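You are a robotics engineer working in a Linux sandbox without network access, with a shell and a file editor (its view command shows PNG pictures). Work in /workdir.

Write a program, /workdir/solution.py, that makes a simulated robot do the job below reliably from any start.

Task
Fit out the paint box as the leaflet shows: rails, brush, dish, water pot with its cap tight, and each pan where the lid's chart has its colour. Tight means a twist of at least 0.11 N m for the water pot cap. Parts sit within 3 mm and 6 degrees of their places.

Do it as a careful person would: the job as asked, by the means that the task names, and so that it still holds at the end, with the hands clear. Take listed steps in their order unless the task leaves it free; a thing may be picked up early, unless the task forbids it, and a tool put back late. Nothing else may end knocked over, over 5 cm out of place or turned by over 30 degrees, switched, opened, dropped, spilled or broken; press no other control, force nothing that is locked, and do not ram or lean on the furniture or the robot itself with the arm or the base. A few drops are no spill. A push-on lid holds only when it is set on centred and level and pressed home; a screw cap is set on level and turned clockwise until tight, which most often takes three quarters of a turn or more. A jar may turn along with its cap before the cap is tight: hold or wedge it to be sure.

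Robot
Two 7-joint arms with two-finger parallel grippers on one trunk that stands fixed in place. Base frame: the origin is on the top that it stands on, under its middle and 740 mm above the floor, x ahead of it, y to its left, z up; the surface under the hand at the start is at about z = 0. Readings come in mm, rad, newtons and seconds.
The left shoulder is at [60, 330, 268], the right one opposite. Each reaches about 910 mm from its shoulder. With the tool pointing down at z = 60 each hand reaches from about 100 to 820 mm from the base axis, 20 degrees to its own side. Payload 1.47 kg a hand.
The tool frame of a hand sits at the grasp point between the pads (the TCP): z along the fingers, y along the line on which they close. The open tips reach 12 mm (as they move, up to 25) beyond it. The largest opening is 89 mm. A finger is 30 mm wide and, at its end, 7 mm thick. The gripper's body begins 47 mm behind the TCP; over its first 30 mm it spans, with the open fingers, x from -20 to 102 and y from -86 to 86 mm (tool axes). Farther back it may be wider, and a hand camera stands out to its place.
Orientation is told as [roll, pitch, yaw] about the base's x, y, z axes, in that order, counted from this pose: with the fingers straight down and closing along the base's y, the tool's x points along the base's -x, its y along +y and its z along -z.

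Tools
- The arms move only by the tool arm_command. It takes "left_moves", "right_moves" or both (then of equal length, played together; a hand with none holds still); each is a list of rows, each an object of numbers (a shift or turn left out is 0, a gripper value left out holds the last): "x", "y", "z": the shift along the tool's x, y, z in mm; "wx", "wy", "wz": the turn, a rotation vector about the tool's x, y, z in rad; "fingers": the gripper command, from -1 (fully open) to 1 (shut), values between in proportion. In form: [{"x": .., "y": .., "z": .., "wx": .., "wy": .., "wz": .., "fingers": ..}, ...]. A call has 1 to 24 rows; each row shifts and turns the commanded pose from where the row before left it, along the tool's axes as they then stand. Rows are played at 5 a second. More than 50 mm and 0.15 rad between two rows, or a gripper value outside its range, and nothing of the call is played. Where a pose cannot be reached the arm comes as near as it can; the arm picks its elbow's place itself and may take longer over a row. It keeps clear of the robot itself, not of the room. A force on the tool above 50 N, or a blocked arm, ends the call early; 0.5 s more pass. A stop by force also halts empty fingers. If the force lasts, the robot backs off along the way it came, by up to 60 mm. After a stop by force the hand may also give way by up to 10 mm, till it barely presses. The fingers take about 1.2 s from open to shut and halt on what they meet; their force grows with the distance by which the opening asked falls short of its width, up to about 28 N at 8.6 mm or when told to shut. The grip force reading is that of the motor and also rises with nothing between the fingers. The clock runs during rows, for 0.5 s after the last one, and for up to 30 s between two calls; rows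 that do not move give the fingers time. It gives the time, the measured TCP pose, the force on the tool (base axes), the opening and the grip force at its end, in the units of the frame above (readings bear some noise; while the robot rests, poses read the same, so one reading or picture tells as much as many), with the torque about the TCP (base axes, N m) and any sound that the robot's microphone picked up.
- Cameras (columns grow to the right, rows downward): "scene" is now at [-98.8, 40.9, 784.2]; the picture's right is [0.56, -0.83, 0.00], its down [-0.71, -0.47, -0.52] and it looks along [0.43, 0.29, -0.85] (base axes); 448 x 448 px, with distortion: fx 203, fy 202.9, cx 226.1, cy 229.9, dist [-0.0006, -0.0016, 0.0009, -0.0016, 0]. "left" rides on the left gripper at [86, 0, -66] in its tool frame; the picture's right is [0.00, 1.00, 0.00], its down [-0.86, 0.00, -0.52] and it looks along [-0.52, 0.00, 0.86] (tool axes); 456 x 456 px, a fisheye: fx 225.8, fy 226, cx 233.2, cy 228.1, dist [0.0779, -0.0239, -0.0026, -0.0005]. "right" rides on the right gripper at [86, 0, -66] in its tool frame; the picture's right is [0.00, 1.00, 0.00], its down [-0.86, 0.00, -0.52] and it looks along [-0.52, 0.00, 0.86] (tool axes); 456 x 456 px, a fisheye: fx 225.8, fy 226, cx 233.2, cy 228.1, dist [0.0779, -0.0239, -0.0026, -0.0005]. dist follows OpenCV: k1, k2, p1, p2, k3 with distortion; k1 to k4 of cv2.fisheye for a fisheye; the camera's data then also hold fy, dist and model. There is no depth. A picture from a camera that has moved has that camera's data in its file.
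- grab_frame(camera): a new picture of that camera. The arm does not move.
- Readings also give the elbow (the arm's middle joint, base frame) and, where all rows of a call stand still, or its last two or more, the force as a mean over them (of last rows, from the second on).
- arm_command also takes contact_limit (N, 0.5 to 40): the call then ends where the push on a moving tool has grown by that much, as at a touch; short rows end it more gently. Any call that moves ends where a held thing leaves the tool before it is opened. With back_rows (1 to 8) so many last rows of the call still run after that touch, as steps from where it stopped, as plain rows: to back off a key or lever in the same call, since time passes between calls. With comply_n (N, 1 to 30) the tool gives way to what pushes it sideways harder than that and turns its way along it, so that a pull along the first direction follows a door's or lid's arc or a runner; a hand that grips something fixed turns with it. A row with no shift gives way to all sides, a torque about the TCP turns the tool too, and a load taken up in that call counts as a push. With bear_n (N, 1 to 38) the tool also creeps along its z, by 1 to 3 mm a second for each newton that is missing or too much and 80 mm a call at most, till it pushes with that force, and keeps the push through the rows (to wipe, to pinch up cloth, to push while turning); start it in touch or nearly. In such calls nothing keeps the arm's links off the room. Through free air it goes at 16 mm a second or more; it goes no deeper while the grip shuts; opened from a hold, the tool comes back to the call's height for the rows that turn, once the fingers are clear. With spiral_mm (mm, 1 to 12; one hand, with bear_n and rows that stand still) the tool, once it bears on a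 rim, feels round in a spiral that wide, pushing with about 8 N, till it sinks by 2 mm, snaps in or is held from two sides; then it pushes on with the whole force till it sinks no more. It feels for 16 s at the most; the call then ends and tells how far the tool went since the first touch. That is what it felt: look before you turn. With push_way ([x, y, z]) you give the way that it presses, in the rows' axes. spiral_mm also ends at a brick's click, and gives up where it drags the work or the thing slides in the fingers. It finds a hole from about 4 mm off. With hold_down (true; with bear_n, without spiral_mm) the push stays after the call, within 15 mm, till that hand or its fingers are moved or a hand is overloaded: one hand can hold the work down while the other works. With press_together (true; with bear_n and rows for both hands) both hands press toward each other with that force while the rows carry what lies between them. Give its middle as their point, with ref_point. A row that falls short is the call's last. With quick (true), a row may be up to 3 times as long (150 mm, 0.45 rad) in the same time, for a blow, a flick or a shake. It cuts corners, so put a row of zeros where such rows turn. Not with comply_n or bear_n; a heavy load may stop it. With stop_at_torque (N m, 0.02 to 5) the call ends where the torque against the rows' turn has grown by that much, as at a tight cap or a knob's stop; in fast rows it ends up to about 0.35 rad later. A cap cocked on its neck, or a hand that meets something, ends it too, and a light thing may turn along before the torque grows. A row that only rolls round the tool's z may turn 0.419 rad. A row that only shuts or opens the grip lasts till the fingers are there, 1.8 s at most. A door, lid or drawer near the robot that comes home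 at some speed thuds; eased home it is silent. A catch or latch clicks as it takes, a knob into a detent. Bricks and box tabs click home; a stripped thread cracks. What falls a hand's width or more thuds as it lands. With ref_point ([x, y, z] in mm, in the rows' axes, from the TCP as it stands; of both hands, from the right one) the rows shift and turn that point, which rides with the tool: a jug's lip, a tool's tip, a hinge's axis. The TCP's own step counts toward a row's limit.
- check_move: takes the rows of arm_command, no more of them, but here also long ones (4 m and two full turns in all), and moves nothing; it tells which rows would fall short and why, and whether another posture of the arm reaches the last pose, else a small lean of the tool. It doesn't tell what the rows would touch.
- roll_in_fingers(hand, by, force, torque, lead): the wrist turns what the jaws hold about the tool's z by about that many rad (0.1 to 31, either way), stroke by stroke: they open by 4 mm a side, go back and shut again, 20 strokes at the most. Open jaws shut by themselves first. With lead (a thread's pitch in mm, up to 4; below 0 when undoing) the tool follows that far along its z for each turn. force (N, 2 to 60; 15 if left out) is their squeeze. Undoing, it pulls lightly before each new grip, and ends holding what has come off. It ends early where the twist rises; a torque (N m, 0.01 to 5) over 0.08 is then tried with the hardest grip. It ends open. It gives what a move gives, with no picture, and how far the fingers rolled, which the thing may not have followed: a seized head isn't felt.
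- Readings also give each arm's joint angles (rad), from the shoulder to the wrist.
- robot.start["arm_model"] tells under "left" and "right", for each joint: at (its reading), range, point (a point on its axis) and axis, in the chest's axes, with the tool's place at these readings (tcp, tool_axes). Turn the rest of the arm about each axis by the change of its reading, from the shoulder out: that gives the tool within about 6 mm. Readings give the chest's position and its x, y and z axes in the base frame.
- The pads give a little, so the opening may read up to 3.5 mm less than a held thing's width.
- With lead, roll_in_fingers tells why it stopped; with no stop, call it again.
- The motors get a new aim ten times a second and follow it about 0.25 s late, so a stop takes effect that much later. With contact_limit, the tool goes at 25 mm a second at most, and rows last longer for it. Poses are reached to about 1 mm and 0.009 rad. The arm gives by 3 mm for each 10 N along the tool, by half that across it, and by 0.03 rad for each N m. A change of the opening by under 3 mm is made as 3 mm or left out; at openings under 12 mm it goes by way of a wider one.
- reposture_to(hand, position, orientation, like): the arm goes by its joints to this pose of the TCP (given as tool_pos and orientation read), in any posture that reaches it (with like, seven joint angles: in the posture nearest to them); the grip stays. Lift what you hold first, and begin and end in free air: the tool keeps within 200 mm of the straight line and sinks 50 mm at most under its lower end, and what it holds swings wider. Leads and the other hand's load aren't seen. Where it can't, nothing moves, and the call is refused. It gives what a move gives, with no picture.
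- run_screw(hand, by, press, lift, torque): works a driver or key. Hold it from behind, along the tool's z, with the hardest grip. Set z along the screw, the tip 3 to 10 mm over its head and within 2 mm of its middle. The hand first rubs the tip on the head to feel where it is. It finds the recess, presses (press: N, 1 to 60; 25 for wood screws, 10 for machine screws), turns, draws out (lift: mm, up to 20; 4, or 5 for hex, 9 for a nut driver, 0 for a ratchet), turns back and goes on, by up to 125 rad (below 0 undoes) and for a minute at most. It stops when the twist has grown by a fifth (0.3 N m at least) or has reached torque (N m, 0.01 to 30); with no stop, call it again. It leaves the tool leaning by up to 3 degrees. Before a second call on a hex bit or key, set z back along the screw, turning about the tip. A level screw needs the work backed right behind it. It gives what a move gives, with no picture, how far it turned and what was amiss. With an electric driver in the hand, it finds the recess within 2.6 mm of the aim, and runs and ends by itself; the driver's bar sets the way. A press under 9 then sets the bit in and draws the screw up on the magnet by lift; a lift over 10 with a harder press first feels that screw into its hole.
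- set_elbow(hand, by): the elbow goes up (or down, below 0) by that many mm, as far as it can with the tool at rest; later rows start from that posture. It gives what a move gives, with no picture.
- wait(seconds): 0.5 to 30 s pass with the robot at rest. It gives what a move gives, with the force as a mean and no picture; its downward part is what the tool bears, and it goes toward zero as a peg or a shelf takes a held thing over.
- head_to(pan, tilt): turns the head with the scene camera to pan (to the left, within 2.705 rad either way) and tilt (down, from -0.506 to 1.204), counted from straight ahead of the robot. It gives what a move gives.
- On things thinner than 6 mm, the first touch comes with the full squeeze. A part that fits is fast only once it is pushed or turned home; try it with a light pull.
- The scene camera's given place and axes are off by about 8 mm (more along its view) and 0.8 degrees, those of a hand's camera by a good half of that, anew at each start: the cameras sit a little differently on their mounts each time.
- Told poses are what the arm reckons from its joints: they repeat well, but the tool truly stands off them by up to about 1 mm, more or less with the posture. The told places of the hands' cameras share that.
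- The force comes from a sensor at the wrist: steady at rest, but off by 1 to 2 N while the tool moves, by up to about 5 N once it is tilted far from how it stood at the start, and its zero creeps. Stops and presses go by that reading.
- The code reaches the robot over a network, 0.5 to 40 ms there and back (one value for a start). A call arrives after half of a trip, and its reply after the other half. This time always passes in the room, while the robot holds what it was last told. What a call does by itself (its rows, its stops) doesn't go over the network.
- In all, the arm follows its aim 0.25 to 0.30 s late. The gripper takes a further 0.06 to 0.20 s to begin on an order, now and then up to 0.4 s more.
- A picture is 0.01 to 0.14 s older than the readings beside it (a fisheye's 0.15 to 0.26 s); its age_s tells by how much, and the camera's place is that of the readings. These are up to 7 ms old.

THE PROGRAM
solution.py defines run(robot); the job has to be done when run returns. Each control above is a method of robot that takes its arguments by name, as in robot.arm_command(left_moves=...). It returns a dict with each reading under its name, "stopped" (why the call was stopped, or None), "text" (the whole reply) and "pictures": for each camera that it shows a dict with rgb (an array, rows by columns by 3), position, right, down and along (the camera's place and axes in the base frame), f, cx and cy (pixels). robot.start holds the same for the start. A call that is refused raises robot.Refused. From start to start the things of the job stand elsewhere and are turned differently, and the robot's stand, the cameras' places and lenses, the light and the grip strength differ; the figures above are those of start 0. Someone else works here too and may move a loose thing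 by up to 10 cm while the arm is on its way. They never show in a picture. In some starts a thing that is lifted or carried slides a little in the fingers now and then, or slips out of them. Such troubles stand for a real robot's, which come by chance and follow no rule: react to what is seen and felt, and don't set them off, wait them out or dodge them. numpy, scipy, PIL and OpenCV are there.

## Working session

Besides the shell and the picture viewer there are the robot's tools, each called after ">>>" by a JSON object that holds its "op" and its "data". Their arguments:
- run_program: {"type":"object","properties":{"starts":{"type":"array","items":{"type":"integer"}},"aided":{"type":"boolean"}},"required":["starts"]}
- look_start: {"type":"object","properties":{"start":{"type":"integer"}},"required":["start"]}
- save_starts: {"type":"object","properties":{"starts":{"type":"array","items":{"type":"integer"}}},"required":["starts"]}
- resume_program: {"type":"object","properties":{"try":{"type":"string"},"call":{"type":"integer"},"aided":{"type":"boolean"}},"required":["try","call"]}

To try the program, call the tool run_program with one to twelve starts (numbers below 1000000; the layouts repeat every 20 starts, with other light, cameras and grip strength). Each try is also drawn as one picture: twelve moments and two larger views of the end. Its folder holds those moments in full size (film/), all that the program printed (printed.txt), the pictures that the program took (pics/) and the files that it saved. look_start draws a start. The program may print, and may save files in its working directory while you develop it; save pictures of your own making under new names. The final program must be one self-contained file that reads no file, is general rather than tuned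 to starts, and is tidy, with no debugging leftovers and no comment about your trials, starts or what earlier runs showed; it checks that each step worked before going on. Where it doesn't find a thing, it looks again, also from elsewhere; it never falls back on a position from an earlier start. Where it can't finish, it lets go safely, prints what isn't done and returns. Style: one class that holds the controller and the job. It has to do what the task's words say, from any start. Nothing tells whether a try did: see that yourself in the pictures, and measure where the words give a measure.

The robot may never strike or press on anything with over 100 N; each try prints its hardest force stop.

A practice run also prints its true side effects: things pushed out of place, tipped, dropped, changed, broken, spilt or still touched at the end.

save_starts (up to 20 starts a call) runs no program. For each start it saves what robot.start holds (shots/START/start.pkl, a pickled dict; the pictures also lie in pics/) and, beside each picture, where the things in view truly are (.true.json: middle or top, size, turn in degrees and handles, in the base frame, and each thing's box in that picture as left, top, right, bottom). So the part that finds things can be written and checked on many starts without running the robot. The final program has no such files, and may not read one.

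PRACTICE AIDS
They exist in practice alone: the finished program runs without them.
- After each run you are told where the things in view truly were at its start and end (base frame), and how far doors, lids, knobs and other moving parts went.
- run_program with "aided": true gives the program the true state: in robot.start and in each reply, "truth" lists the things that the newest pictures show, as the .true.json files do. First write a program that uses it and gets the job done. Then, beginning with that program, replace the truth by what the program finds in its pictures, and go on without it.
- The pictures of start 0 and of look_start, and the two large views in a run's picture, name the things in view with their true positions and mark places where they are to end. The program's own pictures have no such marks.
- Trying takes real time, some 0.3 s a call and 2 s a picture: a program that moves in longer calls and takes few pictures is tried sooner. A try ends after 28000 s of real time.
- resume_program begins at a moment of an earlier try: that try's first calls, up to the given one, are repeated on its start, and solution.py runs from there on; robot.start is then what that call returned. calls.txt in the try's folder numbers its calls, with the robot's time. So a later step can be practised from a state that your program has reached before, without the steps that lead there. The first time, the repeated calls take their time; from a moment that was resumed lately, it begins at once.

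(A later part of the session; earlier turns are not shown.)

```bash
cd /workdir; ls; ls runs | tail -20; wc -l dev/p*.py; cat dev/p4_job.py
```

```text
__pycache__
dev
pics
runs
shots
solution.py
start0
030_start31
030_start5
031_start32
031_start33
031_start34
031_start35
031_start36
031_start38
032_start37
032_start39
032_start40
032_start41
032_start42
032_start43
032_start44
032_start45
032_start47
032_start49
032_start50
032_start51
  209 dev/p1_head.py
  179 dev/p2_move.py
  240 dev/p3_see.py
  681 dev/p4_job.py
 1309 total

    # ---------------------------------------------------------------- finding

    def find_box(self):
        """Find the box by the chart in its lid, looking round from high up. Returns the picture that shows it."""
        floor = -TABLE_TOP if self.box is None else self.box[2, 3]
        for bearing in (0.3, -0.4, 0.9, -0.9):
            spot = SHOULDER + 240 * np.array([math.cos(bearing), math.sin(bearing)])
            self.travel(frame(*spot, 260, bearing + 1.45))
            view = self.look()
            plan = self.plan([view], floor + CHART_TOP, spot - 300, spot + 300)
            score, pose = self.candidates(plan, CHART, None, 1)[0]
            if score > 0.5:
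                both = pose, pose @ frame(*2 * np.mean(SWATCHES, (0, 1)), 0, math.pi)
                trays = [self.colour_at(view, box @ frame(z=TRAY_TOP), (-100, -45, 60)) for box in both]
                self.note_box(both[np.argmin([np.inf if tray is None else tray.sum() for tray in trays])])
                return view
        raise RuntimeError('the paint box was not found')

    def note_box(self, pose):
        """Take a new pose for the box; the board and all that lies on it go along."""
        change = np.eye(4) if self.box is None else pose @ np.linalg.inv(self.box)
        self.box, self.spots = pose, [change @ spot for spot in self.spots]
        for part in self.parts:
            part.pose = None if part.pose is None else change @ part.pose

    def see_box(self, view):
        """Keep track of the box's pose; False if this picture does not show it where it stood."""
        pose, _ = self.fit(view, self.box_outline(), self.box, (5, 5, 0, 0, 0, 0), (5, 5, 0.7, 0, 0, 0.01))
        _, support = self.fit(view, CHART.outline, pose, (0, 0, 0, 0, 0, 0))
        inks = [self.colour_at(view, pose @ frame(*at, CHART_TOP), PAN.patch) for row in SWATCHES for at in row]
        pans = [part for part in self.parts if part.shape is PAN]
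        gaps = [np.linalg.norm(self.tint(ink) - self.tint(pan.colour)) for ink, pan in zip(inks, pans) if ink is not None]
        self.note('box', pose, np.median(gaps or [1]), support)
        if support < 0.6 or np.median(gaps or [1]) > 0.2:
            return False
        x, y, _, _, _, yaw = between(self.box, pose)
        trust = 1.0 if math.hypot(x, y) > 2.5 else 0.5
        self.note_box(self.box @ frame(trust * x, trust * y, 0, trust * yaw))
        return True

    def regain_box(self):
        """Make sure of the box's pose, searching for it anew if need be."""
        for _ in range(3):
            self.centre_arm()
            self.travel(self.box @ frame(*CHART_STANDS[-1]))
            if self.see_box(self.look()):
                return
            self.see_box(self.find_box())
        raise RuntimeError('the box could not be seen')

    def study_box(self):
        """Calibrate the camera on the chart, feel how high the tray stands, then list the parts and find them."""
        self.set_fingers(FULL_OPENING)
        near = [self.find_box()] + self.look_from(CHART_STANDS)
        for _ in range(2):
            self.calibrate(near)
        floor = self.box @ frame(*RAIL_SEATS[0], FINGER_REACH)
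        if self.move(frame(z=-15) @ floor, pace=4, opening=12, contact_limit=3):
            raise RuntimeError('the tray was not felt')
        self.bear(3)
        self.box[2, 3] = self.hand[2, 3] - FINGER_REACH
        self.centre_arm()
        far = self.look_from(BOARD_STANDS)
        for _ in range(2):
            self.calibrate(near + far)
        self.white = self.white * self.shade(near[:1] + far, -45, -136, CHART_TOP, (-6, 6, 50))
        self.ground = np.max([self.shade(near[:1] + far, x, -70, BOARD_TOP, (-15, 15, 120)) for x in (-160, 160)], 0)
        self.list_parts(near)
        self.survey(far, self.parts)
        self.spots = [part.pose for part in self.parts if part.pose is not None and part.shape is not BRUSH]
        self.note('fix', self.camera_fix * [1, 1, 1, 1e3, 1e3, 1e3, 100, 1, 1, 100], self.box, self.white, self.ground)

    def shade(self, views, x, y, z, patch):
        """The colour of a patch given in the box's frame; NaN if none of the views shows it."""
        colours = [self.colour_at(view, self.box @ frame(x, y, z), patch) for view in views]
        return np.median([colour for colour in colours if colour is not None] or [[np.nan] * 3], axis=0)

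    def list_parts(self, views):
        """The parts in the leaflet's order; each pan gets the colour that the chart shows for its slot."""
        def add(name, shape, colour, seat, ways, base=None):
            self.parts.append(SimpleNamespace(
                name=name, shape=shape, colour=np.array(colour), seat=frame(*seat), ways=ways, base=base,
                pose=None, last=None, held=None, misses=[], drags=0, jams=0, seated=False, trouble='not begun'))
            return self.parts[-1]

        rails = [add(f'{row} rail', RAIL, GREY, seat, [0, 2]) for row, seat in zip(('back', 'front'), RAIL_SEATS)]
        add('brush', BRUSH, HANDLE_RED, BRUSH_SEAT, [0, 2])
        for rail, swatches in zip(rails, SWATCHES):
            for number, (x, y) in enumerate(swatches, 1):
                inks = [self.shade([view], x, y, CHART_TOP, PAN.patch)
                        / self.shade([view], x - 13.5, y, CHART_TOP, (-0.8, 0.8, 12)) for view in views]
                add(f'pan {number} of the {rail.name}', PAN, np.nanmedian(inks, axis=0),
                    (x, rail.seat[1, 3], SLOT_FLOOR), [0, 1] if number == 1 else [0, 2], rail)
        add('dish', DISH, WHITE, DISH_SEAT, [1, 0, 3, 2])
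        pot = add('water pot', POT, POT_BLUE, POT_SEAT, [1, 0, 3, 2])
        add('cap', CAP, WHITE, (*POT_SEAT, CAP_TIGHT), [1, 0], pot)

    def over_box(self, pose, margin=0.0):
        spot = between(self.box, pose)[:2]
        return bool(np.all((spot > BOX_EXTENT[0] - margin) & (spot < BOX_EXTENT[1] + margin)))

    @staticmethod
    def rests(part):
        return [BOARD_TOP, BRUSH_REST] if part.shape is BRUSH else [BOARD_TOP]

    def settled(self, part, pose):
        """The level pose of a part that lies upright on the board; None if it lies in any other way."""
        half = frame(z=part.shape.size[2] / 2)
        flat = frame(*(pose @ half)[:3, 3], heading(pose)) @ np.linalg.inv(half)
        rest = min(self.box[2, 3] + np.array(self.rests(part)), key=lambda z: abs(z - flat[2, 3]))
        slope = np.abs(pose[2, :2] * part.shape.size[:2]).max()
        if abs(flat[2, 3] - rest) > 3.5 or slope > 6.5 or pose[2, 2] < 0 or self.over_box(pose):
            return None
        flat[2, 3] = rest
        return flat

    def rate(self, view, part, pose, spread=3.0):
        """Fit a part near a pose: its pose there, and how surely it is that part (0 to 1; NaN if out of sight)."""
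        shape = part.shape
        turn = 1.5 * spread / max(shape.size) if shape.turns else 0
        pose, support = self.fit(view, shape.outline, pose, (spread, spread, 0, 0, 0, turn))
        length, width = np.add(shape.size[:2], 50) / 2
        seen = self.colour_at(view, pose @ frame(z=shape.face), shape.patch)
        around = self.colour_at(view, pose, (-length, length, width))
        if seen is None or around is None:
            return pose, np.nan
        rivals = [other.colour for other in self.parts if other.shape is shape and not other.seated]
        colours = np.array([part.colour] + rivals)
        gaps = np.linalg.norm(self.tint(colours) - self.tint(seen), axis=1) / 0.15
        if not self.over_box(pose, 20) and np.linalg.norm(self.tint(around) - self.tint(self.ground)) < 0.1:
            lightness = np.linalg.norm(seen) * self.ground.sum() / around.sum()  # the board tells the light
            gaps = np.hypot(gaps, np.log((lightness + 0.2) / (np.linalg.norm(colours, axis=1) + 0.2)) / 0.6)
        return pose, support * math.exp(gaps.min() ** 2 - 1.25 * gaps[0] ** 2)

    def relief(self, part, points, margin=0):
        """How high the things stand at these points, this part left out; a margin widens or narrows them."""
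        blocks = [(self.box @ frame(x, y), size) for x, y, *size in BOX_BLOCKS]
        for other in self.parts:
            if other.base is None and other.shape is not BRUSH or other.shape is PAN and other.base.seated:
                blocks.append((self.box @ other.seat, (*other.shape.size[:2], 0)))  # its pocket
            if other is not part and other.pose is not None:
                blocks += [(other.pose, size) for size in getattr(other.shape, 'steps', [other.shape.size])]
        to_map = frame(500, 350) @ np.linalg.inv(self.box)
        tops = np.full((600, 1000), self.box[2, 3] + TABLE_TOP, np.float32)
        for pose, size in blocks:
            corners = carried(to_map @ pose, CORNERS * size / 2)[:, :2]
            cv2.fillConvexPoly(tops, np.rint(corners).astype(np.int32), pose[2, 3] + size[2])
        tops = (cv2.dilate if margin > 0 else cv2.erode)(tops, np.ones((2 * abs(margin) + 1,) * 2))
        x, y, _ = np.moveaxis(np.rint(carried(to_map, points)).astype(int), -1, 0)
        return tops[np.clip(y, 0, 599), np.clip(x, 0, 999)]

    def unrest(self, part, spots, turns):
        """By how many mm a part would float, on any side of its middle, or be sunk into what is under it."""
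        arms = (filling(part.shape, spacing=15) - [0, 0, part.shape.size[2] / 2]) @ turns.transpose(0, 2, 1)
        points = spots[:, None] + arms
        gaps = points[..., 2] - self.relief(part, points, 4)
        floating = [np.where(sign * arms[..., axis] > 1, gaps, 99).min(1) for axis in (0, 1) for sign in (-1, 1)]
        return np.max(floating + [(self.relief(part, points, -3) - points[..., 2]).max(1)], axis=0).clip(0)

    def crowding(self, part, points):
        """A cost for each set of points that lies in or close beside anything but this part."""
        depths = [np.clip(self.relief(part, points, margin) - points[..., 2], 0, 3).max(-1) for margin in (0, 2, 5)]
        return 4 * depths[0] + 0.6 * depths[1] + 0.15 * depths[2]

    def locate(self, views, part, near):
        """Find a part that may lie any way up round a pose: try a great many poses and improve on the best.
        Returns how well it fits, and the pose."""
        shape, random = part.shape, self.random
        samples, size = surface(shape), np.array(shape.size)
        corner = np.r_[near[:2, 3] - 200, self.box[2, 3] + 15]
        upness = 0.5 if shape is BRUSH else -0.5 if shape is CAP or shape is DISH else -2  # these look alike overturned
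        sharp = []
        for view in views:
            plan = self.plan([view], corner[2], corner[:2], corner[:2] + 400)
            # Tops have some gloss; sides get their light from the board.
            halves = [np.dstack([plan.runs] + [self.likeness(plan, np.add(colour, 0.08) * light)
                                               for colour in (part.colour, WHITE)]) for light in (0.9, 0.55 * self.ground)]
            sharp.append((np.float32(view.camera[:3, 3] - corner), np.hstack(halves)))

        def scores(spots, turns, blur):
            maps = [(eye, cv2.GaussianBlur(image, (0, 0), blur)) for eye, image in sharp]
            fits = np.concatenate([self.judge(maps, samples, spots[k:k + 400] - corner, turns[k:k + 400])
                                   for k in range(0, len(spots), 400)])
            x, y, _ = carried(np.linalg.inv(self.box), spots).T
            pictured = (y < -225) | (abs(x) < 110) & (y < -85)  # the leaflet and the chart show the same colours
            fits *= np.where(pictured, 0.7, 1) * np.where(turns[:, :, 2] @ near[:3, 2] > 0.5, 1, 0.9)
            fits *= turns[:, 2, 2] > upness
            for miss in part.misses:
                fits *= np.where(np.linalg.norm(spots - miss, axis=1) < 30, 0.92, 1)
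            good = fits > fits.max() / 4
            fits[good] *= 1 + 1 / (1 + (self.unrest(part, spots[good], turns[good]) / (3 + 3 * blur)) ** 2)
            return fits / 2

        count = 600000
        loose = np.array([shape is not BRUSH, 1, 1]) / np.hypot(np.roll(size, 1), np.roll(size, 2))
        flips = Rotation.create_group('O').as_matrix()
        flips = flips[(abs(flips[:, 0, 0]) > 0.5) | (size[0] < 100)]
        flips = flips[flips[:, 2, 2] > upness]
        odds = (abs(flips[:, 2]) @ size) ** -2.0
        yaws = heading(near) + random.normal(size=count) * random.choice([0.25, 1.0], count)
        turns = (Rotation.from_rotvec(np.outer(yaws, [0, 0, 1])).as_matrix() @ random.choice(flips, count, p=odds / odds.sum())
                 @ Rotation.from_rotvec(random.normal(size=(count, 3)) * loose * 10).as_matrix())
        spots = near[:3, 3] + random.uniform(-110, 110, (count, 3))
        spots[:, 2] = self.relief(part, spots) + abs(turns[:, 2]) @ size / 2 + random.exponential(6, count) - 4
        fits = scores(spots, turns, 2.0)
        for keep, tries, rounds, reach, blur in ((2500, 15, 4, 3.0, 1.5), (400, 40, 6, 2.0, 0.8), (40, 150, 6, 0.8, 0.3)):
            order = np.argsort(-fits)
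            _, unlike = np.unique(np.c_[spots // 5, np.round(turns[:, 2] * [0, 0, 1.4])][order], axis=0, return_index=True)
            best = order[np.sort(unlike)[:keep]]
            spots, turns, keep = spots[best], turns[best], len(best)
            for _ in range(rounds):
                steps = (random.normal(size=(keep, tries, 6)) * np.linspace(0, reach, tries)[:, None]).reshape(-1, 6)
                spots = np.repeat(spots, tries, 0) + steps[:, :3]
                turns = np.repeat(turns, tries, 0) @ Rotation.from_rotvec(steps[:, 3:] * loose * 3).as_matrix()
                fits = scores(spots, turns, blur)
                best = np.arange(keep) * tries + fits.reshape(keep, tries).argmax(1)
                spots, turns, fits = spots[best], turns[best], fits[best]
        self.dbg = spots, turns, fits
        pose = frame(*spots[fits.argmax()])
        pose[:3, :3] = turns[fits.argmax()]
        return fits.max(), pose @ frame(z=-size[2] / 2)

    def survey(self, views, parts):
        """Look for parts that lie upright on the board, and note the poses of those that show."""
        corners = carried(self.box, np.array([[x, y, 0] for x in (-430, 430) for y in (-240, 120)]))[:, :2]
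        plans = {}
        for part in parts:
            best = 0.18
            for z in self.box[2, 3] + part.shape.face + np.array(self.rests(part)):
                if z not in plans:
                    plans[z] = self.plan(views, z, corners.min(0), corners.max(0))
                for score, pose in self.candidates(plans[z], part.shape, part.colour, 8):
                    if score > best and self.relief(part, pose[:3, 3]) < pose[2, 3] + 4:
< truncated lines 268-424 >
... 0.5 * (1 - leant[:, 2, 2]) + 1.5 * (1 - hands[:, 2, 2]) + 50 * ~self.has_room(hands))
        if part.shape is CAP:
            costs += (tilts > TOPPLING) * np.maximum(fall + 9, 0)  # it needs room to swivel
        return costs, risks, hands, helds

    def grips_across(self, part, axis):
        """The cheapest grip across one axis of a part for each way that the hand may point and lean."""
        costs, risks, hands, helds = map(np.concatenate, zip(*(self.try_grips(part, axis) for _ in range(40))))
        order = np.argsort(costs)
        kinds = np.c_[hands[order, :2, 1] * 1.4, hands[order, :2, 2] * 5].round()
        return [SimpleNamespace(cost=costs[k], risk=risks[k], hand=hands[k], held=helds[k], width=part.shape.size[axis])
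                for k in order[np.unique(kinds, axis=0, return_index=True)[1]]]

    def salvage(self, part):
        """Take up a part that lies askew, overturned or hemmed in, and set it down on the open board."""
        grips = [grip for axis in range(3) if part.shape.size[axis] < 70 for grip in self.grips_across(part, axis)
                 if grip.risk < 3 + part.drags / 2]
        grips.sort(key=lambda grip: grip.cost + len(part.misses) * self.random.random())
        grip = next((grip for grip in grips[:40] if self.reaches(grip.hand, grip.width + 7)), None)
        if grip is None or len(part.misses) > part.drags:
            self.drag(part)
            return
        self.note('salvage', grip.risk, grip.hand, grip.held)
        side = grip.hand[:3, 1]
        back = np.cross(np.cross(side, [0, 0, 1]), side)  # the way up that stays between the fingers
        above = frame(*25 * back) @ grip.hand
        self.travel(self.level(above), grip.width + 7)
        self.move(self.over(above), rest=1)
        if not self.move(above, grip.hand, pace=4, contact_limit=3):
            self.move(frame(*back) @ self.hand)
        part.held = np.linalg.inv(self.hand) @ grip.hand @ grip.held
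        if apart(grip.hand, self.hand) < 6:
            self.set_fingers(grip.width - SQUEEZE)
        if self.holds(part) and self.move(above, pace=5, contact_limit=6):
            self.set_aside(part)
        else:
            self.note('MISSED')
            part.misses.append((part.pose @ frame(z=part.shape.size[2] / 2))[:3, 3])
            self.let_go(part, 7)

    def drag(self, part):
        """Draw a part that no grip can take a little way toward open ground, under the shut fingertips."""
        body = carried(part.pose, filling(part.shape))
        around, middle = np.vstack([body + 10 * corner for corner in CORNERS] + [body] * 4), body.mean(0)
        steps = np.vstack([circle(length, 0, STEP)[::3, :3] for length in (8, 16, 24)])
        costs = np.clip(self.relief(part, around + steps[:, None]) - around[:, 2], 0, 5).mean(1)
        costs -= np.minimum(np.linalg.norm((middle + steps)[:, :2] - SHOULDER, axis=1), SWING_RADIUS) / 200
        step = steps[np.argmin(costs + 0.1 * part.drags * self.random.random(len(steps)))]
        side = part.pose[:3, np.abs(part.pose[2, :2]).argmin()]
        hands = [frame(*middle, math.atan2(side[1], side[0]) + turn * QUARTER, pitch=pitch) @ frame(z=FINGER_REACH)
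                 for pitch in (0, -0.3, 0.3) for turn in range(4)]
        hand = next((hand for hand in hands if self.reaches(hand, 0)), None)
        if hand is None:
            raise RuntimeError('out of reach')
        self.travel(self.level(hand))
        self.move(self.over(hand), rest=1)
        if not self.move(frame(z=-8) @ hand, pace=3, contact_limit=2):
            for _ in range(4):
                if self.move(frame(*(hand - self.hand)[:2, 3] + step[:2]) @ self.hand, pace=2, bear_n=2, contact_limit=6):
                    break
        self.note('dragged', hand, step, self.hand)
        self.lose(part, self.hand)
        part.drags += 1
        self.lift()

    def set_aside(self, part):
        """Put a held part down on a free spot of the board, as near to upright as the hand can lean."""
        pose = None
        for _ in range(3):
            self.lift()
            if not self.holds(part):
                break
            goal = self.free_spot(part)
            if not self.carry(part, goal):
                return
            self.move(self.over(goal), rest=1)
            self.move(frame(z=-20) @ goal, pace=4, contact_limit=2.5)
            if self.hand[2, 3] < goal[2, 3] + 8:
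                pose = self.settled(part, self.hand @ part.held)
                self.swivel(part)
                break
            self.spots = [spot for spot in self.spots if apart(spot, goal @ part.held) > 40]  # it is taken
        self.note('aside', self.hand, self.hand @ part.held)
        self.let_go(part, 6)
        part.pose = pose

    @staticmethod
    def stroke(part, hand):
        """How far a held part is drawn along as it is set down: only a cap that would drop back on its top needs that."""
        topples = part.shape is CAP and (hand @ part.held)[2, 2] < math.cos(TOPPLING)
        return topples * 50 * hand[:3, 2] * [1, 1, 0]

    def swivel(self, part):
        """Draw a part along on its rim, if it needs that, so that it swivels upright in a slack grip."""
        stroke = self.stroke(part, self.hand)
        if stroke.any():
            stroke[2] = self.box[2, 3] + BOARD_TOP + 0.5 - carried(self.hand, gripper(self.opening))[:, 2].min()
            self.set_fingers(part.shape.size[0] - 3.7)
            self.move(frame(*stroke) @ self.hand, pace=2, contact_limit=12)

    def free_spot(self, part):
        """The pose of the hand that sets a held part down where there is most room."""
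        board, options = self.box[2, 3] + BOARD_TOP, []
        for turn in range(4):
            hand = frame(yaw=heading(self.box) + turn * QUARTER, pitch=self.righting(part.held))
            body, fingers = carried(hand @ part.held, filling(part.shape)), carried(hand, gripper(self.opening + 6))
            fingers = np.vstack([fingers + share * self.stroke(part, hand) for share in (0, 0.5, 1)])
            around = np.vstack([body + 18 * corner for corner in CORNERS] + [body])
            around[:, 2] = min(body[:, 2].min(), fingers[:, 2].min())
            for doubt, spot in [(0, spot) for spot in self.spots] + [(2, self.hand)]:
                place = frame(*np.r_[spot[:2, 3], board] - around.mean(0))
                cost = doubt + self.crowding(part, carried(place, body)) + self.crowding(part, carried(place, fingers))
                cost += self.crowding(part, carried(place, around)) / 5 + abs(between(self.box, spot)[1] + 100) / 100
                cost += abs(self.wound(place @ hand) - self.wound(self.hand)) / 10 + apart(self.hand, spot) / 1000
                options.append((cost, place @ hand))
        options.sort(key=lambda option: option[0])
        below = self.level(self.hand, BOARD_TOP + part.shape.grip)
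        return next((goal for _, goal in options if self.reaches(goal)), below)

    def carry(self, part, goal):
        """Carry a part till it is over a goal; False if it slipped out on the way."""
        way = self.route(self.hand, self.level(goal))
        self.move(*way, rest=2)
        if self.holds(part):
            return True
        reached = np.argmin([apart(self.hand, pose) for pose in way])
        dropped = way[max(reached - 2, 0)] @ part.held  # the hand stops late
        self.note('LOST', dropped)
        self.let_go(part)
        self.lose(part, dropped)
        return False

    def feel_in(self, goal, part):
        """Lower the hand to a goal; where the part lands on the edge of its seat, circle lightly till it sinks."""
        depth = part.shape.depth
        self.move(frame(z=depth + 8) @ goal, pace=12, rest=1)
        self.move(frame(z=depth + 5) @ goal, frame(z=-1.5) @ goal, pace=2.5, contact_limit=3)
        self.bear(4)
        radii = np.sqrt(np.arange(1, 121) * 0.1)
        circling = [frame(r * math.cos(r * 9), r * math.sin(r * 9)) @ goal @ frame(yaw=0.008 * math.sin(index))
                    for index, r in enumerate(radii)]
        blocked = 0
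        for first in range(0, len(circling), 12):
            above = self.hand[2, 3] - goal[2, 3]
            if above < depth / 2 or above > depth + 3 or blocked == 3 or not self.holds(part):
                break
            poses = [frame(z=above) @ pose for pose in circling[first:first + 12]]
            blocked = 0 if self.move(*poses, pace=1.0, bear_n=4, contact_limit=5) else blocked + 1
            if blocked:
                self.bear(4)
        if self.hand[2, 3] < goal[2, 3] + depth:
            self.bear(7)
        self.note('felt', between(goal, self.hand))
        return self.hand[2, 3] < goal[2, 3] + depth / 2

    def put(self, part, shown):
        """Carry a part to its seat and set it in; False if it slid on the way or was not felt to sink home."""
        seat = part.seat @ frame(z=CAP_LOOSE - CAP_TIGHT if part.shape is CAP else 0)
        for _ in range(3):
            if not self.carry(part, self.box @ seat @ np.linalg.inv(part.held)):
                return False
            view = self.look()
            if self.see_box(view):
                slid, support = self.see_held(view, part)
                if slid > 2 or support < 0.55 * shown:
                    self.note('SLID')
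                    return False
                aim = frame(*self.random.normal(0, 0.8 * (part.jams > 1), 2)) @ self.box @ seat
                sunk = self.feel_in(aim @ np.linalg.inv(part.held), part) and self.holds(part)
                part.jams += not sunk
                return sunk
            self.regain_box()
        raise RuntimeError('its place could not be seen')

    def screw_cap(self):
        """Turn the cap, which is held on the neck, until it is tight; a cap that binds too soon is backed off."""
        turned, tight = 22 * 0.13, not self.play([{'wz': 0.13}] * 22, bear_n=5, stop_at_torque=0.15)
        for _ in range(3):
            if not tight:
                self.reading = self.robot.roll_in_fingers(hand='left', by=9, torque=CAP_TWIST, lead=THREAD_LEAD)
                turned += self.reading['fingers rolled']
                tight = 'rose to the torque' in self.reading['text']
        self.note('screwed', turned, tight)
        if tight and turned < 3 * QUARTER:
            self.reading = self.robot.roll_in_fingers(hand='left', by=-turned - 0.5)
            return False
        return tight

    def sits(self, view, part):
        """Whether a picture shows the part in its seat."""
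        seat = self.box @ part.seat
        pose, sureness = self.rate(view, part, seat, 4)
        self.note('sits', between(seat, pose), sureness, part.name)
        return sureness > 0.3 and apart(seat, pose) < 2.4 and abs(between(seat, pose)[5]) < 0.08

    def check_seat(self, part):
        """Look at a part's seat from close by, from up to three places; True if it shows the part in place."""
        for step in (frame(), frame(35, 0, 10), frame(0, 25, 10)):
            self.move(self.hand @ step, rest=1)
            view = self.look()
            self.see_box(view)
            if self.sits(view, part):
                return True
        return False

    def install(self, part):
        """Bring a part to its seat, starting afresh whenever a step does not work out."""
        self.note('=====', part.name, part.pose, part.colour)
        if part.base is not None and not part.base.seated:
            raise RuntimeError(f'the {part.base.name} is not in')
        for attempt in range(16):
            if attempt and self.reading['clock'] > PATIENCE:
                break
            if self.cap_tight and (part.shape is POT or part.shape is CAP):
                raise RuntimeError('the cap is tight, but the pot is not seen to sit right')
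            if part.pose is None:
                self.find(part)
            self.centre_arm()
            grip = self.choose_grip(part)
            if grip is None:
                self.salvage(part)
                continue
            shown = self.approach(part, grip) and self.pick(part, grip)
            if shown and self.put(part, shown):
                if part.shape is CAP:
                    self.cap_tight = self.screw_cap()
                self.let_go(part)
                if (part.shape is not CAP or self.cap_tight) and self.check_seat(part):
                    part.seated, part.pose = True, self.box @ part.seat
                    return
            elif part.held is not None:
                self.set_aside(part)
        raise RuntimeError('it would not go in')

    def inspect(self):
        """Look over the box for anything that has left its seat again. What carries a seated part is seated too."""
        self.regain_box()
        views = self.look_from(TRAY_STANDS)
        for view in views:
            self.see_box(view)
        for part in self.parts[::-1]:
            laden = any(other.base is part and other.seated for other in self.parts)
            if part.seated and not laden and not any(self.sits(view, part) for view in views):
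                self.travel(self.level(part.pose @ self.grip_pose(part.shape, part.ways[0])))
                if not self.check_seat(part):
                    part.seated, part.trouble = False, 'it has left its place'
                    self.lose(part, part.pose)

    def fit_out(self):
        """Install the parts in the leaflet's order, and go over those that need it again."""
        for _ in range(3):
            for part in self.parts:
                try:
                    if not part.seated:
                        self.install(part)
                except self.troubles as trouble:
                    part.trouble = str(trouble)
                    self.note('TROUBLE', trouble)
                    if part.held is not None:
                        self.set_aside(part)
            self.inspect()
            if all(part.seated for part in self.parts) or self.reading['clock'] > PATIENCE:
                return

    def withdraw(self):
        """Set down whatever is still held, and take the hand clear."""
        for part in self.parts:
            if part.held is not None:
                self.move(frame(z=-TRAVEL) @ self.hand, pace=4, contact_limit=2.5)
                self.let_go(part)
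        self.lift()
        self.move(self.level(self.hand, 200), opening=FULL_OPENING)

    def run(self):
        try:
            self.get_ready()
            self.study_box()
            self.fit_out()
        except self.troubles as trouble:
            print(f'Stopped: {trouble}.')
        if self.box is not None:
            self.withdraw()
        missing = [f'{part.name} ({part.trouble})' for part in self.parts if not part.seated]
        if missing or not self.parts:
            print('Not done:', ', '.join(missing) or 'all of the job')
        else:
            print('The paint box is fitted out and the cap is tight.')


def run(robot):
    PaintBoxJob(robot).run()
```

```bash
cd /workdir; sed -n 225,430p dev/p4_job.py
```

```text
        """Look for parts that lie upright on the board, and note the poses of those that show."""
        corners = carried(self.box, np.array([[x, y, 0] for x in (-430, 430) for y in (-240, 120)]))[:, :2]
        plans = {}
        for part in parts:
            best = 0.18
            for z in self.box[2, 3] + part.shape.face + np.array(self.rests(part)):
                if z not in plans:
                    plans[z] = self.plan(views, z, corners.min(0), corners.max(0))
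                for score, pose in self.candidates(plans[z], part.shape, part.colour, 8):
                    if score > best and self.relief(part, pose[:3, 3]) < pose[2, 3] + 4:
                        sights = [view.camera[:3, 3] - pose[:3, 3] for view in views]
                        ratings = [self.rate(view, part, pose)[1] for view, sight in zip(views, sights)
                                   if sight[2] > 0.7 * np.linalg.norm(sight)]
                        merit = score * np.mean([rating for rating in ratings if rating > 0] or [0])
                        self.note('   cand', part.name, score, pose, merit / score) if merit > .12 else None
                        if merit > best:
                            best, part.pose = merit, pose

    def find(self, part):
        """Look for a part closely where it was last, then all over the board, then closely everywhere."""
        self.regain_box()
        best, pose = 0.2, None
        near = self.box if part.last is None else part.last
        places = [self.box @ frame(x, y) for x in range(-320, 321, 160) for y in (10, -140)]
        for place in [near] + sorted(places, key=lambda place: apart(near, place)):
            score, found = self.locate(self.look_round(place), part, place)
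            self.note('located', score, found)
            if score > best:
                best, pose = score, found
            expected = pose is not None and not part.misses and not part.drags and np.linalg.norm((pose - near)[:2, 3]) < 40
            if best > 0.3 or expected or self.reading['clock'] > PATIENCE:
                break
            if place is near:
                self.survey(self.look_from(BOARD_STANDS), [part])
                if part.pose is not None:
                    return
        if pose is None:
            raise RuntimeError('not found')
        part.pose = pose

    # ---------------------------------------------------------------- handling

    @staticmethod
    def grip_pose(shape, way):
        """The hand's pose in the frame of a part that it holds, so many quarter turns round."""
        return frame(5.0 if shape is BRUSH else 0.0, 0, shape.grip, way * QUARTER)

    @staticmethod
    def width(shape, grip):
        """How wide a part is between the fingers, for a pose of the hand in the part's frame."""
        return shape.size[np.abs(grip[:3, 1]).argmax()]

    @staticmethod
    def lose(part, pose):
        part.pose, part.last = None, pose

    def choose_grip(self, part):
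        """A grip with which a part can go straight from the board to its seat; None if it lies too awkwardly."""
        shape, seat, flat = part.shape, self.box @ part.seat, self.settled(part, part.pose)
        if flat is None:
            return None
        if not shape.turns:
            flat = frame(*flat[:3, 3], heading(seat))
        alike = [flat @ frame(yaw=turn * QUARTER) for turn in range(0, 4, shape.turns or 1)]
        for way in part.ways:
            grip = self.grip_pose(shape, way)
            fingers = gripper(self.width(shape, grip) + 9)
            if self.reaches(seat @ grip) or self.reaches(seat @ grip, self.width(shape, grip) + 4):
                for pose in sorted(alike, key=lambda pose: abs(between(pose, seat)[5])):
                    if self.crowding(part, carried(pose @ grip, fingers)) < 2 and self.reaches(pose @ grip):
                        part.pose = pose
                        return grip
        return None

    def overturned(self, view, part):
        """Whether the cap or the dish lies upside down, which only their mouths tell."""
        if part.shape is CAP:
            return self.fit(view, CAP_MOUTH, part.pose, (1, 1, 0, 0, 0, 0))[1] > 0.7
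        return part.shape is DISH and self.fit(view, DISH_MOUTH, part.pose, (0, 0, 0, 0, 0, 0))[1] < 0.3

    def approach(self, part, grip):
        """Hover over a part; True once it is seen to lie still and upright under the hand."""
        for _ in range(3):
            expected = part.pose
            self.travel(self.level(expected @ grip), self.width(part.shape, grip) + 9)
            view = self.look()
            part.pose, sureness = self.rate(view, part, expected, 4)
            self.note('hover', part.pose, sureness, round(heading(grip) / QUARTER))
            if sureness > 0.22 and self.overturned(view, part):
                self.note('OVERTURNED')
                part.pose = part.pose @ frame(z=part.shape.size[2], roll=math.pi)
                return False
            if not sureness > 0.45:
                break
            if apart(expected, part.pose) < 3:
                return True
        self.lose(part, expected)
        return False

    def holds(self, part):
        gone = 'left the tool' in (self.reading['stopped'] or '')
        return not gone and abs(self.opening - self.width(part.shape, np.linalg.inv(part.held))) < 3.5

    def see_held(self, view, part):
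        """Note where a part sits along the fingers. Returns how far off that is from where it was thought to sit,
        and the share of its outline that shows there."""
        outline = placed(part.shape.outline, frame(yaw=heading(part.held)))
        expected = self.hand @ frame(*part.held[:3, 3])
        pose, support = self.fit(view, outline, expected, (12, 0, 0, 0, 0, 0), (0, 1, 0.3, 0, 0.003, 0.01))
        along = between(expected, pose)[0]
        part.held = frame(along) @ part.held
        self.note('held', part.held, along, support)
        return abs(along), support

    def let_go(self, part, play=3.6):
        """Open just enough to clear the part, and lift the hand."""
        self.lose(part, self.hand @ part.held)
        part.held = None
        self.set_fingers(self.opening + play)
        self.lift()

    def pick(self, part, grip):
        """Take the part that lies under the hand. Returns how well it shows between the fingers; 0 if it was missed."""
        goal = part.pose @ grip
        self.move(frame(z=24) @ goal, pace=15)
        self.move(goal, pace=5, contact_limit=4)
        along, _, below = between(self.hand, part.pose)[:3]
        part.held = frame(along, 0, below, -heading(grip))  # the fingers centre and square it
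        if self.hand[2, 3] < goal[2, 3] + 2:
            self.set_fingers(self.width(part.shape, grip) - SQUEEZE)
            off, support = self.see_held(self.look(), part)
            if self.holds(part) and off < 6:
                self.lift()
                if self.holds(part):
                    return max(support, 0.1)
        self.note('MISSED')
        self.let_go(part)
        return 0.0

    @staticmethod
    def righting(held):
        """The pitch of the hand that brings a held part nearest to upright."""
        return np.clip(wrapped(-np.arctan2(held[..., 0, 2], held[..., 2, 2]) - np.mean(LEANS)) + np.mean(LEANS), *LEANS)

    def try_grips(self, part, axis, count=500):
        """Random grips across one axis of a part that lies anyhow: their costs, their risks, the poses of the hand and
        those of the part in it. A safe grip has much of the part between the pads and keeps clear of other things;
        a cheap one also lets the hand set the part down upright."""
        random, size = self.random, part.shape.size
        middles = part.pose @ frame(z=size[2] / 2, yaw=random.uniform(0, 0 if part.shape.turns else math.pi, count))
        across = middles[:, :3, axis].T * random.choice([-1, 1], count)
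        skew, pitch = random.normal(0, 0.14, count), random.uniform(-0.45, 0.8, count)
        aside, depth = random.uniform(-1, 1, count) * max(20, size[0] / 4), random.uniform(-12, 12, count)
        hands = frame(*middles[:, :3, 3].T, np.arctan2(-across[0], across[1]), np.arcsin(across[2] * 0.9999) + skew, pitch)
        hands = hands @ frame(aside, 0, FINGER_REACH - depth)
        helds = np.linalg.inv(hands) @ middles @ frame(z=-size[2] / 2)
        body, fingers = carried(helds, filling(part.shape, part.shape.face)), gripper(size[axis] + 7)
        gripped = np.clip((15 - abs(body[..., 0])) / 3, 0, 1) * np.clip((body[..., 2] + tip_reach(size[axis])) / 3, 0, 1)
        sides = [np.maximum(sign * body[..., 1], 0) ** 2 + 1e-6 for sign in (-1, 1)]
        area = np.min([np.average(gripped, 1, side) for side in sides], axis=0) * np.prod(size) / size[axis]
        swept = carried(hands, np.vstack([fingers, gripper(size[axis])[:20]])) - [0, 0, 1]
        risks = 120 / (area + 1) + self.crowding(part, swept) + (skew / 0.25) ** 2 + (hands[:, 2, 1] / 0.6) ** 4
        leant = frame(pitch=self.righting(helds))
        fall = carried(leant, body)[..., 2].min(1) - carried(leant, fingers)[..., 2].min(1)
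        tilts = np.arccos((leant @ helds)[:, 2, 2] * 0.995)
        costs = (risks + 4 * tilts + np.maximum(fall + 2, 0) / 10 + (aside / 60) ** 2
                 + 0.5 * (1 - leant[:, 2, 2]) + 1.5 * (1 - hands[:, 2, 2]) + 50 * ~self.has_room(hands))
        if part.shape is CAP:
            costs += (tilts > TOPPLING) * np.maximum(fall + 9, 0)  # it needs room to swivel
        return costs, risks, hands, helds

    def grips_across(self, part, axis):
        """The cheapest grip across one axis of a part for each way that the hand may point and lean."""
        costs, risks, hands, helds = map(np.concatenate, zip(*(self.try_grips(part, axis) for _ in range(40))))
        order = np.argsort(costs)
        kinds = np.c_[hands[order, :2, 1] * 1.4, hands[order, :2, 2] * 5].round()
        return [SimpleNamespace(cost=costs[k], risk=risks[k], hand=hands[k], held=helds[k], width=part.shape.size[axis])
                for k in order[np.unique(kinds, axis=0, return_index=True)[1]]]

    def salvage(self, part):
        """Take up a part that lies askew, overturned or hemmed in, and set it down on the open board."""
        grips = [grip for axis in range(3) if part.shape.size[axis] < 70 for grip in self.grips_across(part, axis)
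                 if grip.risk < 3 + part.drags / 2]
        grips.sort(key=lambda grip: grip.cost + len(part.misses) * self.random.random())
        grip = next((grip for grip in grips[:40] if self.reaches(grip.hand, grip.width + 7)), None)
        if grip is None or len(part.misses) > part.drags:
            self.drag(part)
            return
        self.note('salvage', grip.risk, grip.hand, grip.held)
        side = grip.hand[:3, 1]
        back = np.cross(np.cross(side, [0, 0, 1]), side)  # the way up that stays between the fingers
        above = frame(*25 * back) @ grip.hand
        self.travel(self.level(above), grip.width + 7)
        self.move(self.over(above), rest=1)
        if not self.move(above, grip.hand, pace=4, contact_limit=3):
            self.move(frame(*back) @ self.hand)
        part.held = np.linalg.inv(self.hand) @ grip.hand @ grip.held
        if apart(grip.hand, self.hand) < 6:
            self.set_fingers(grip.width - SQUEEZE)
        if self.holds(part) and self.move(above, pace=5, contact_limit=6):
            self.set_aside(part)
        else:
            self.note('MISSED')
            part.misses.append((part.pose @ frame(z=part.shape.size[2] / 2))[:3, 3])
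            self.let_go(part, 7)
```

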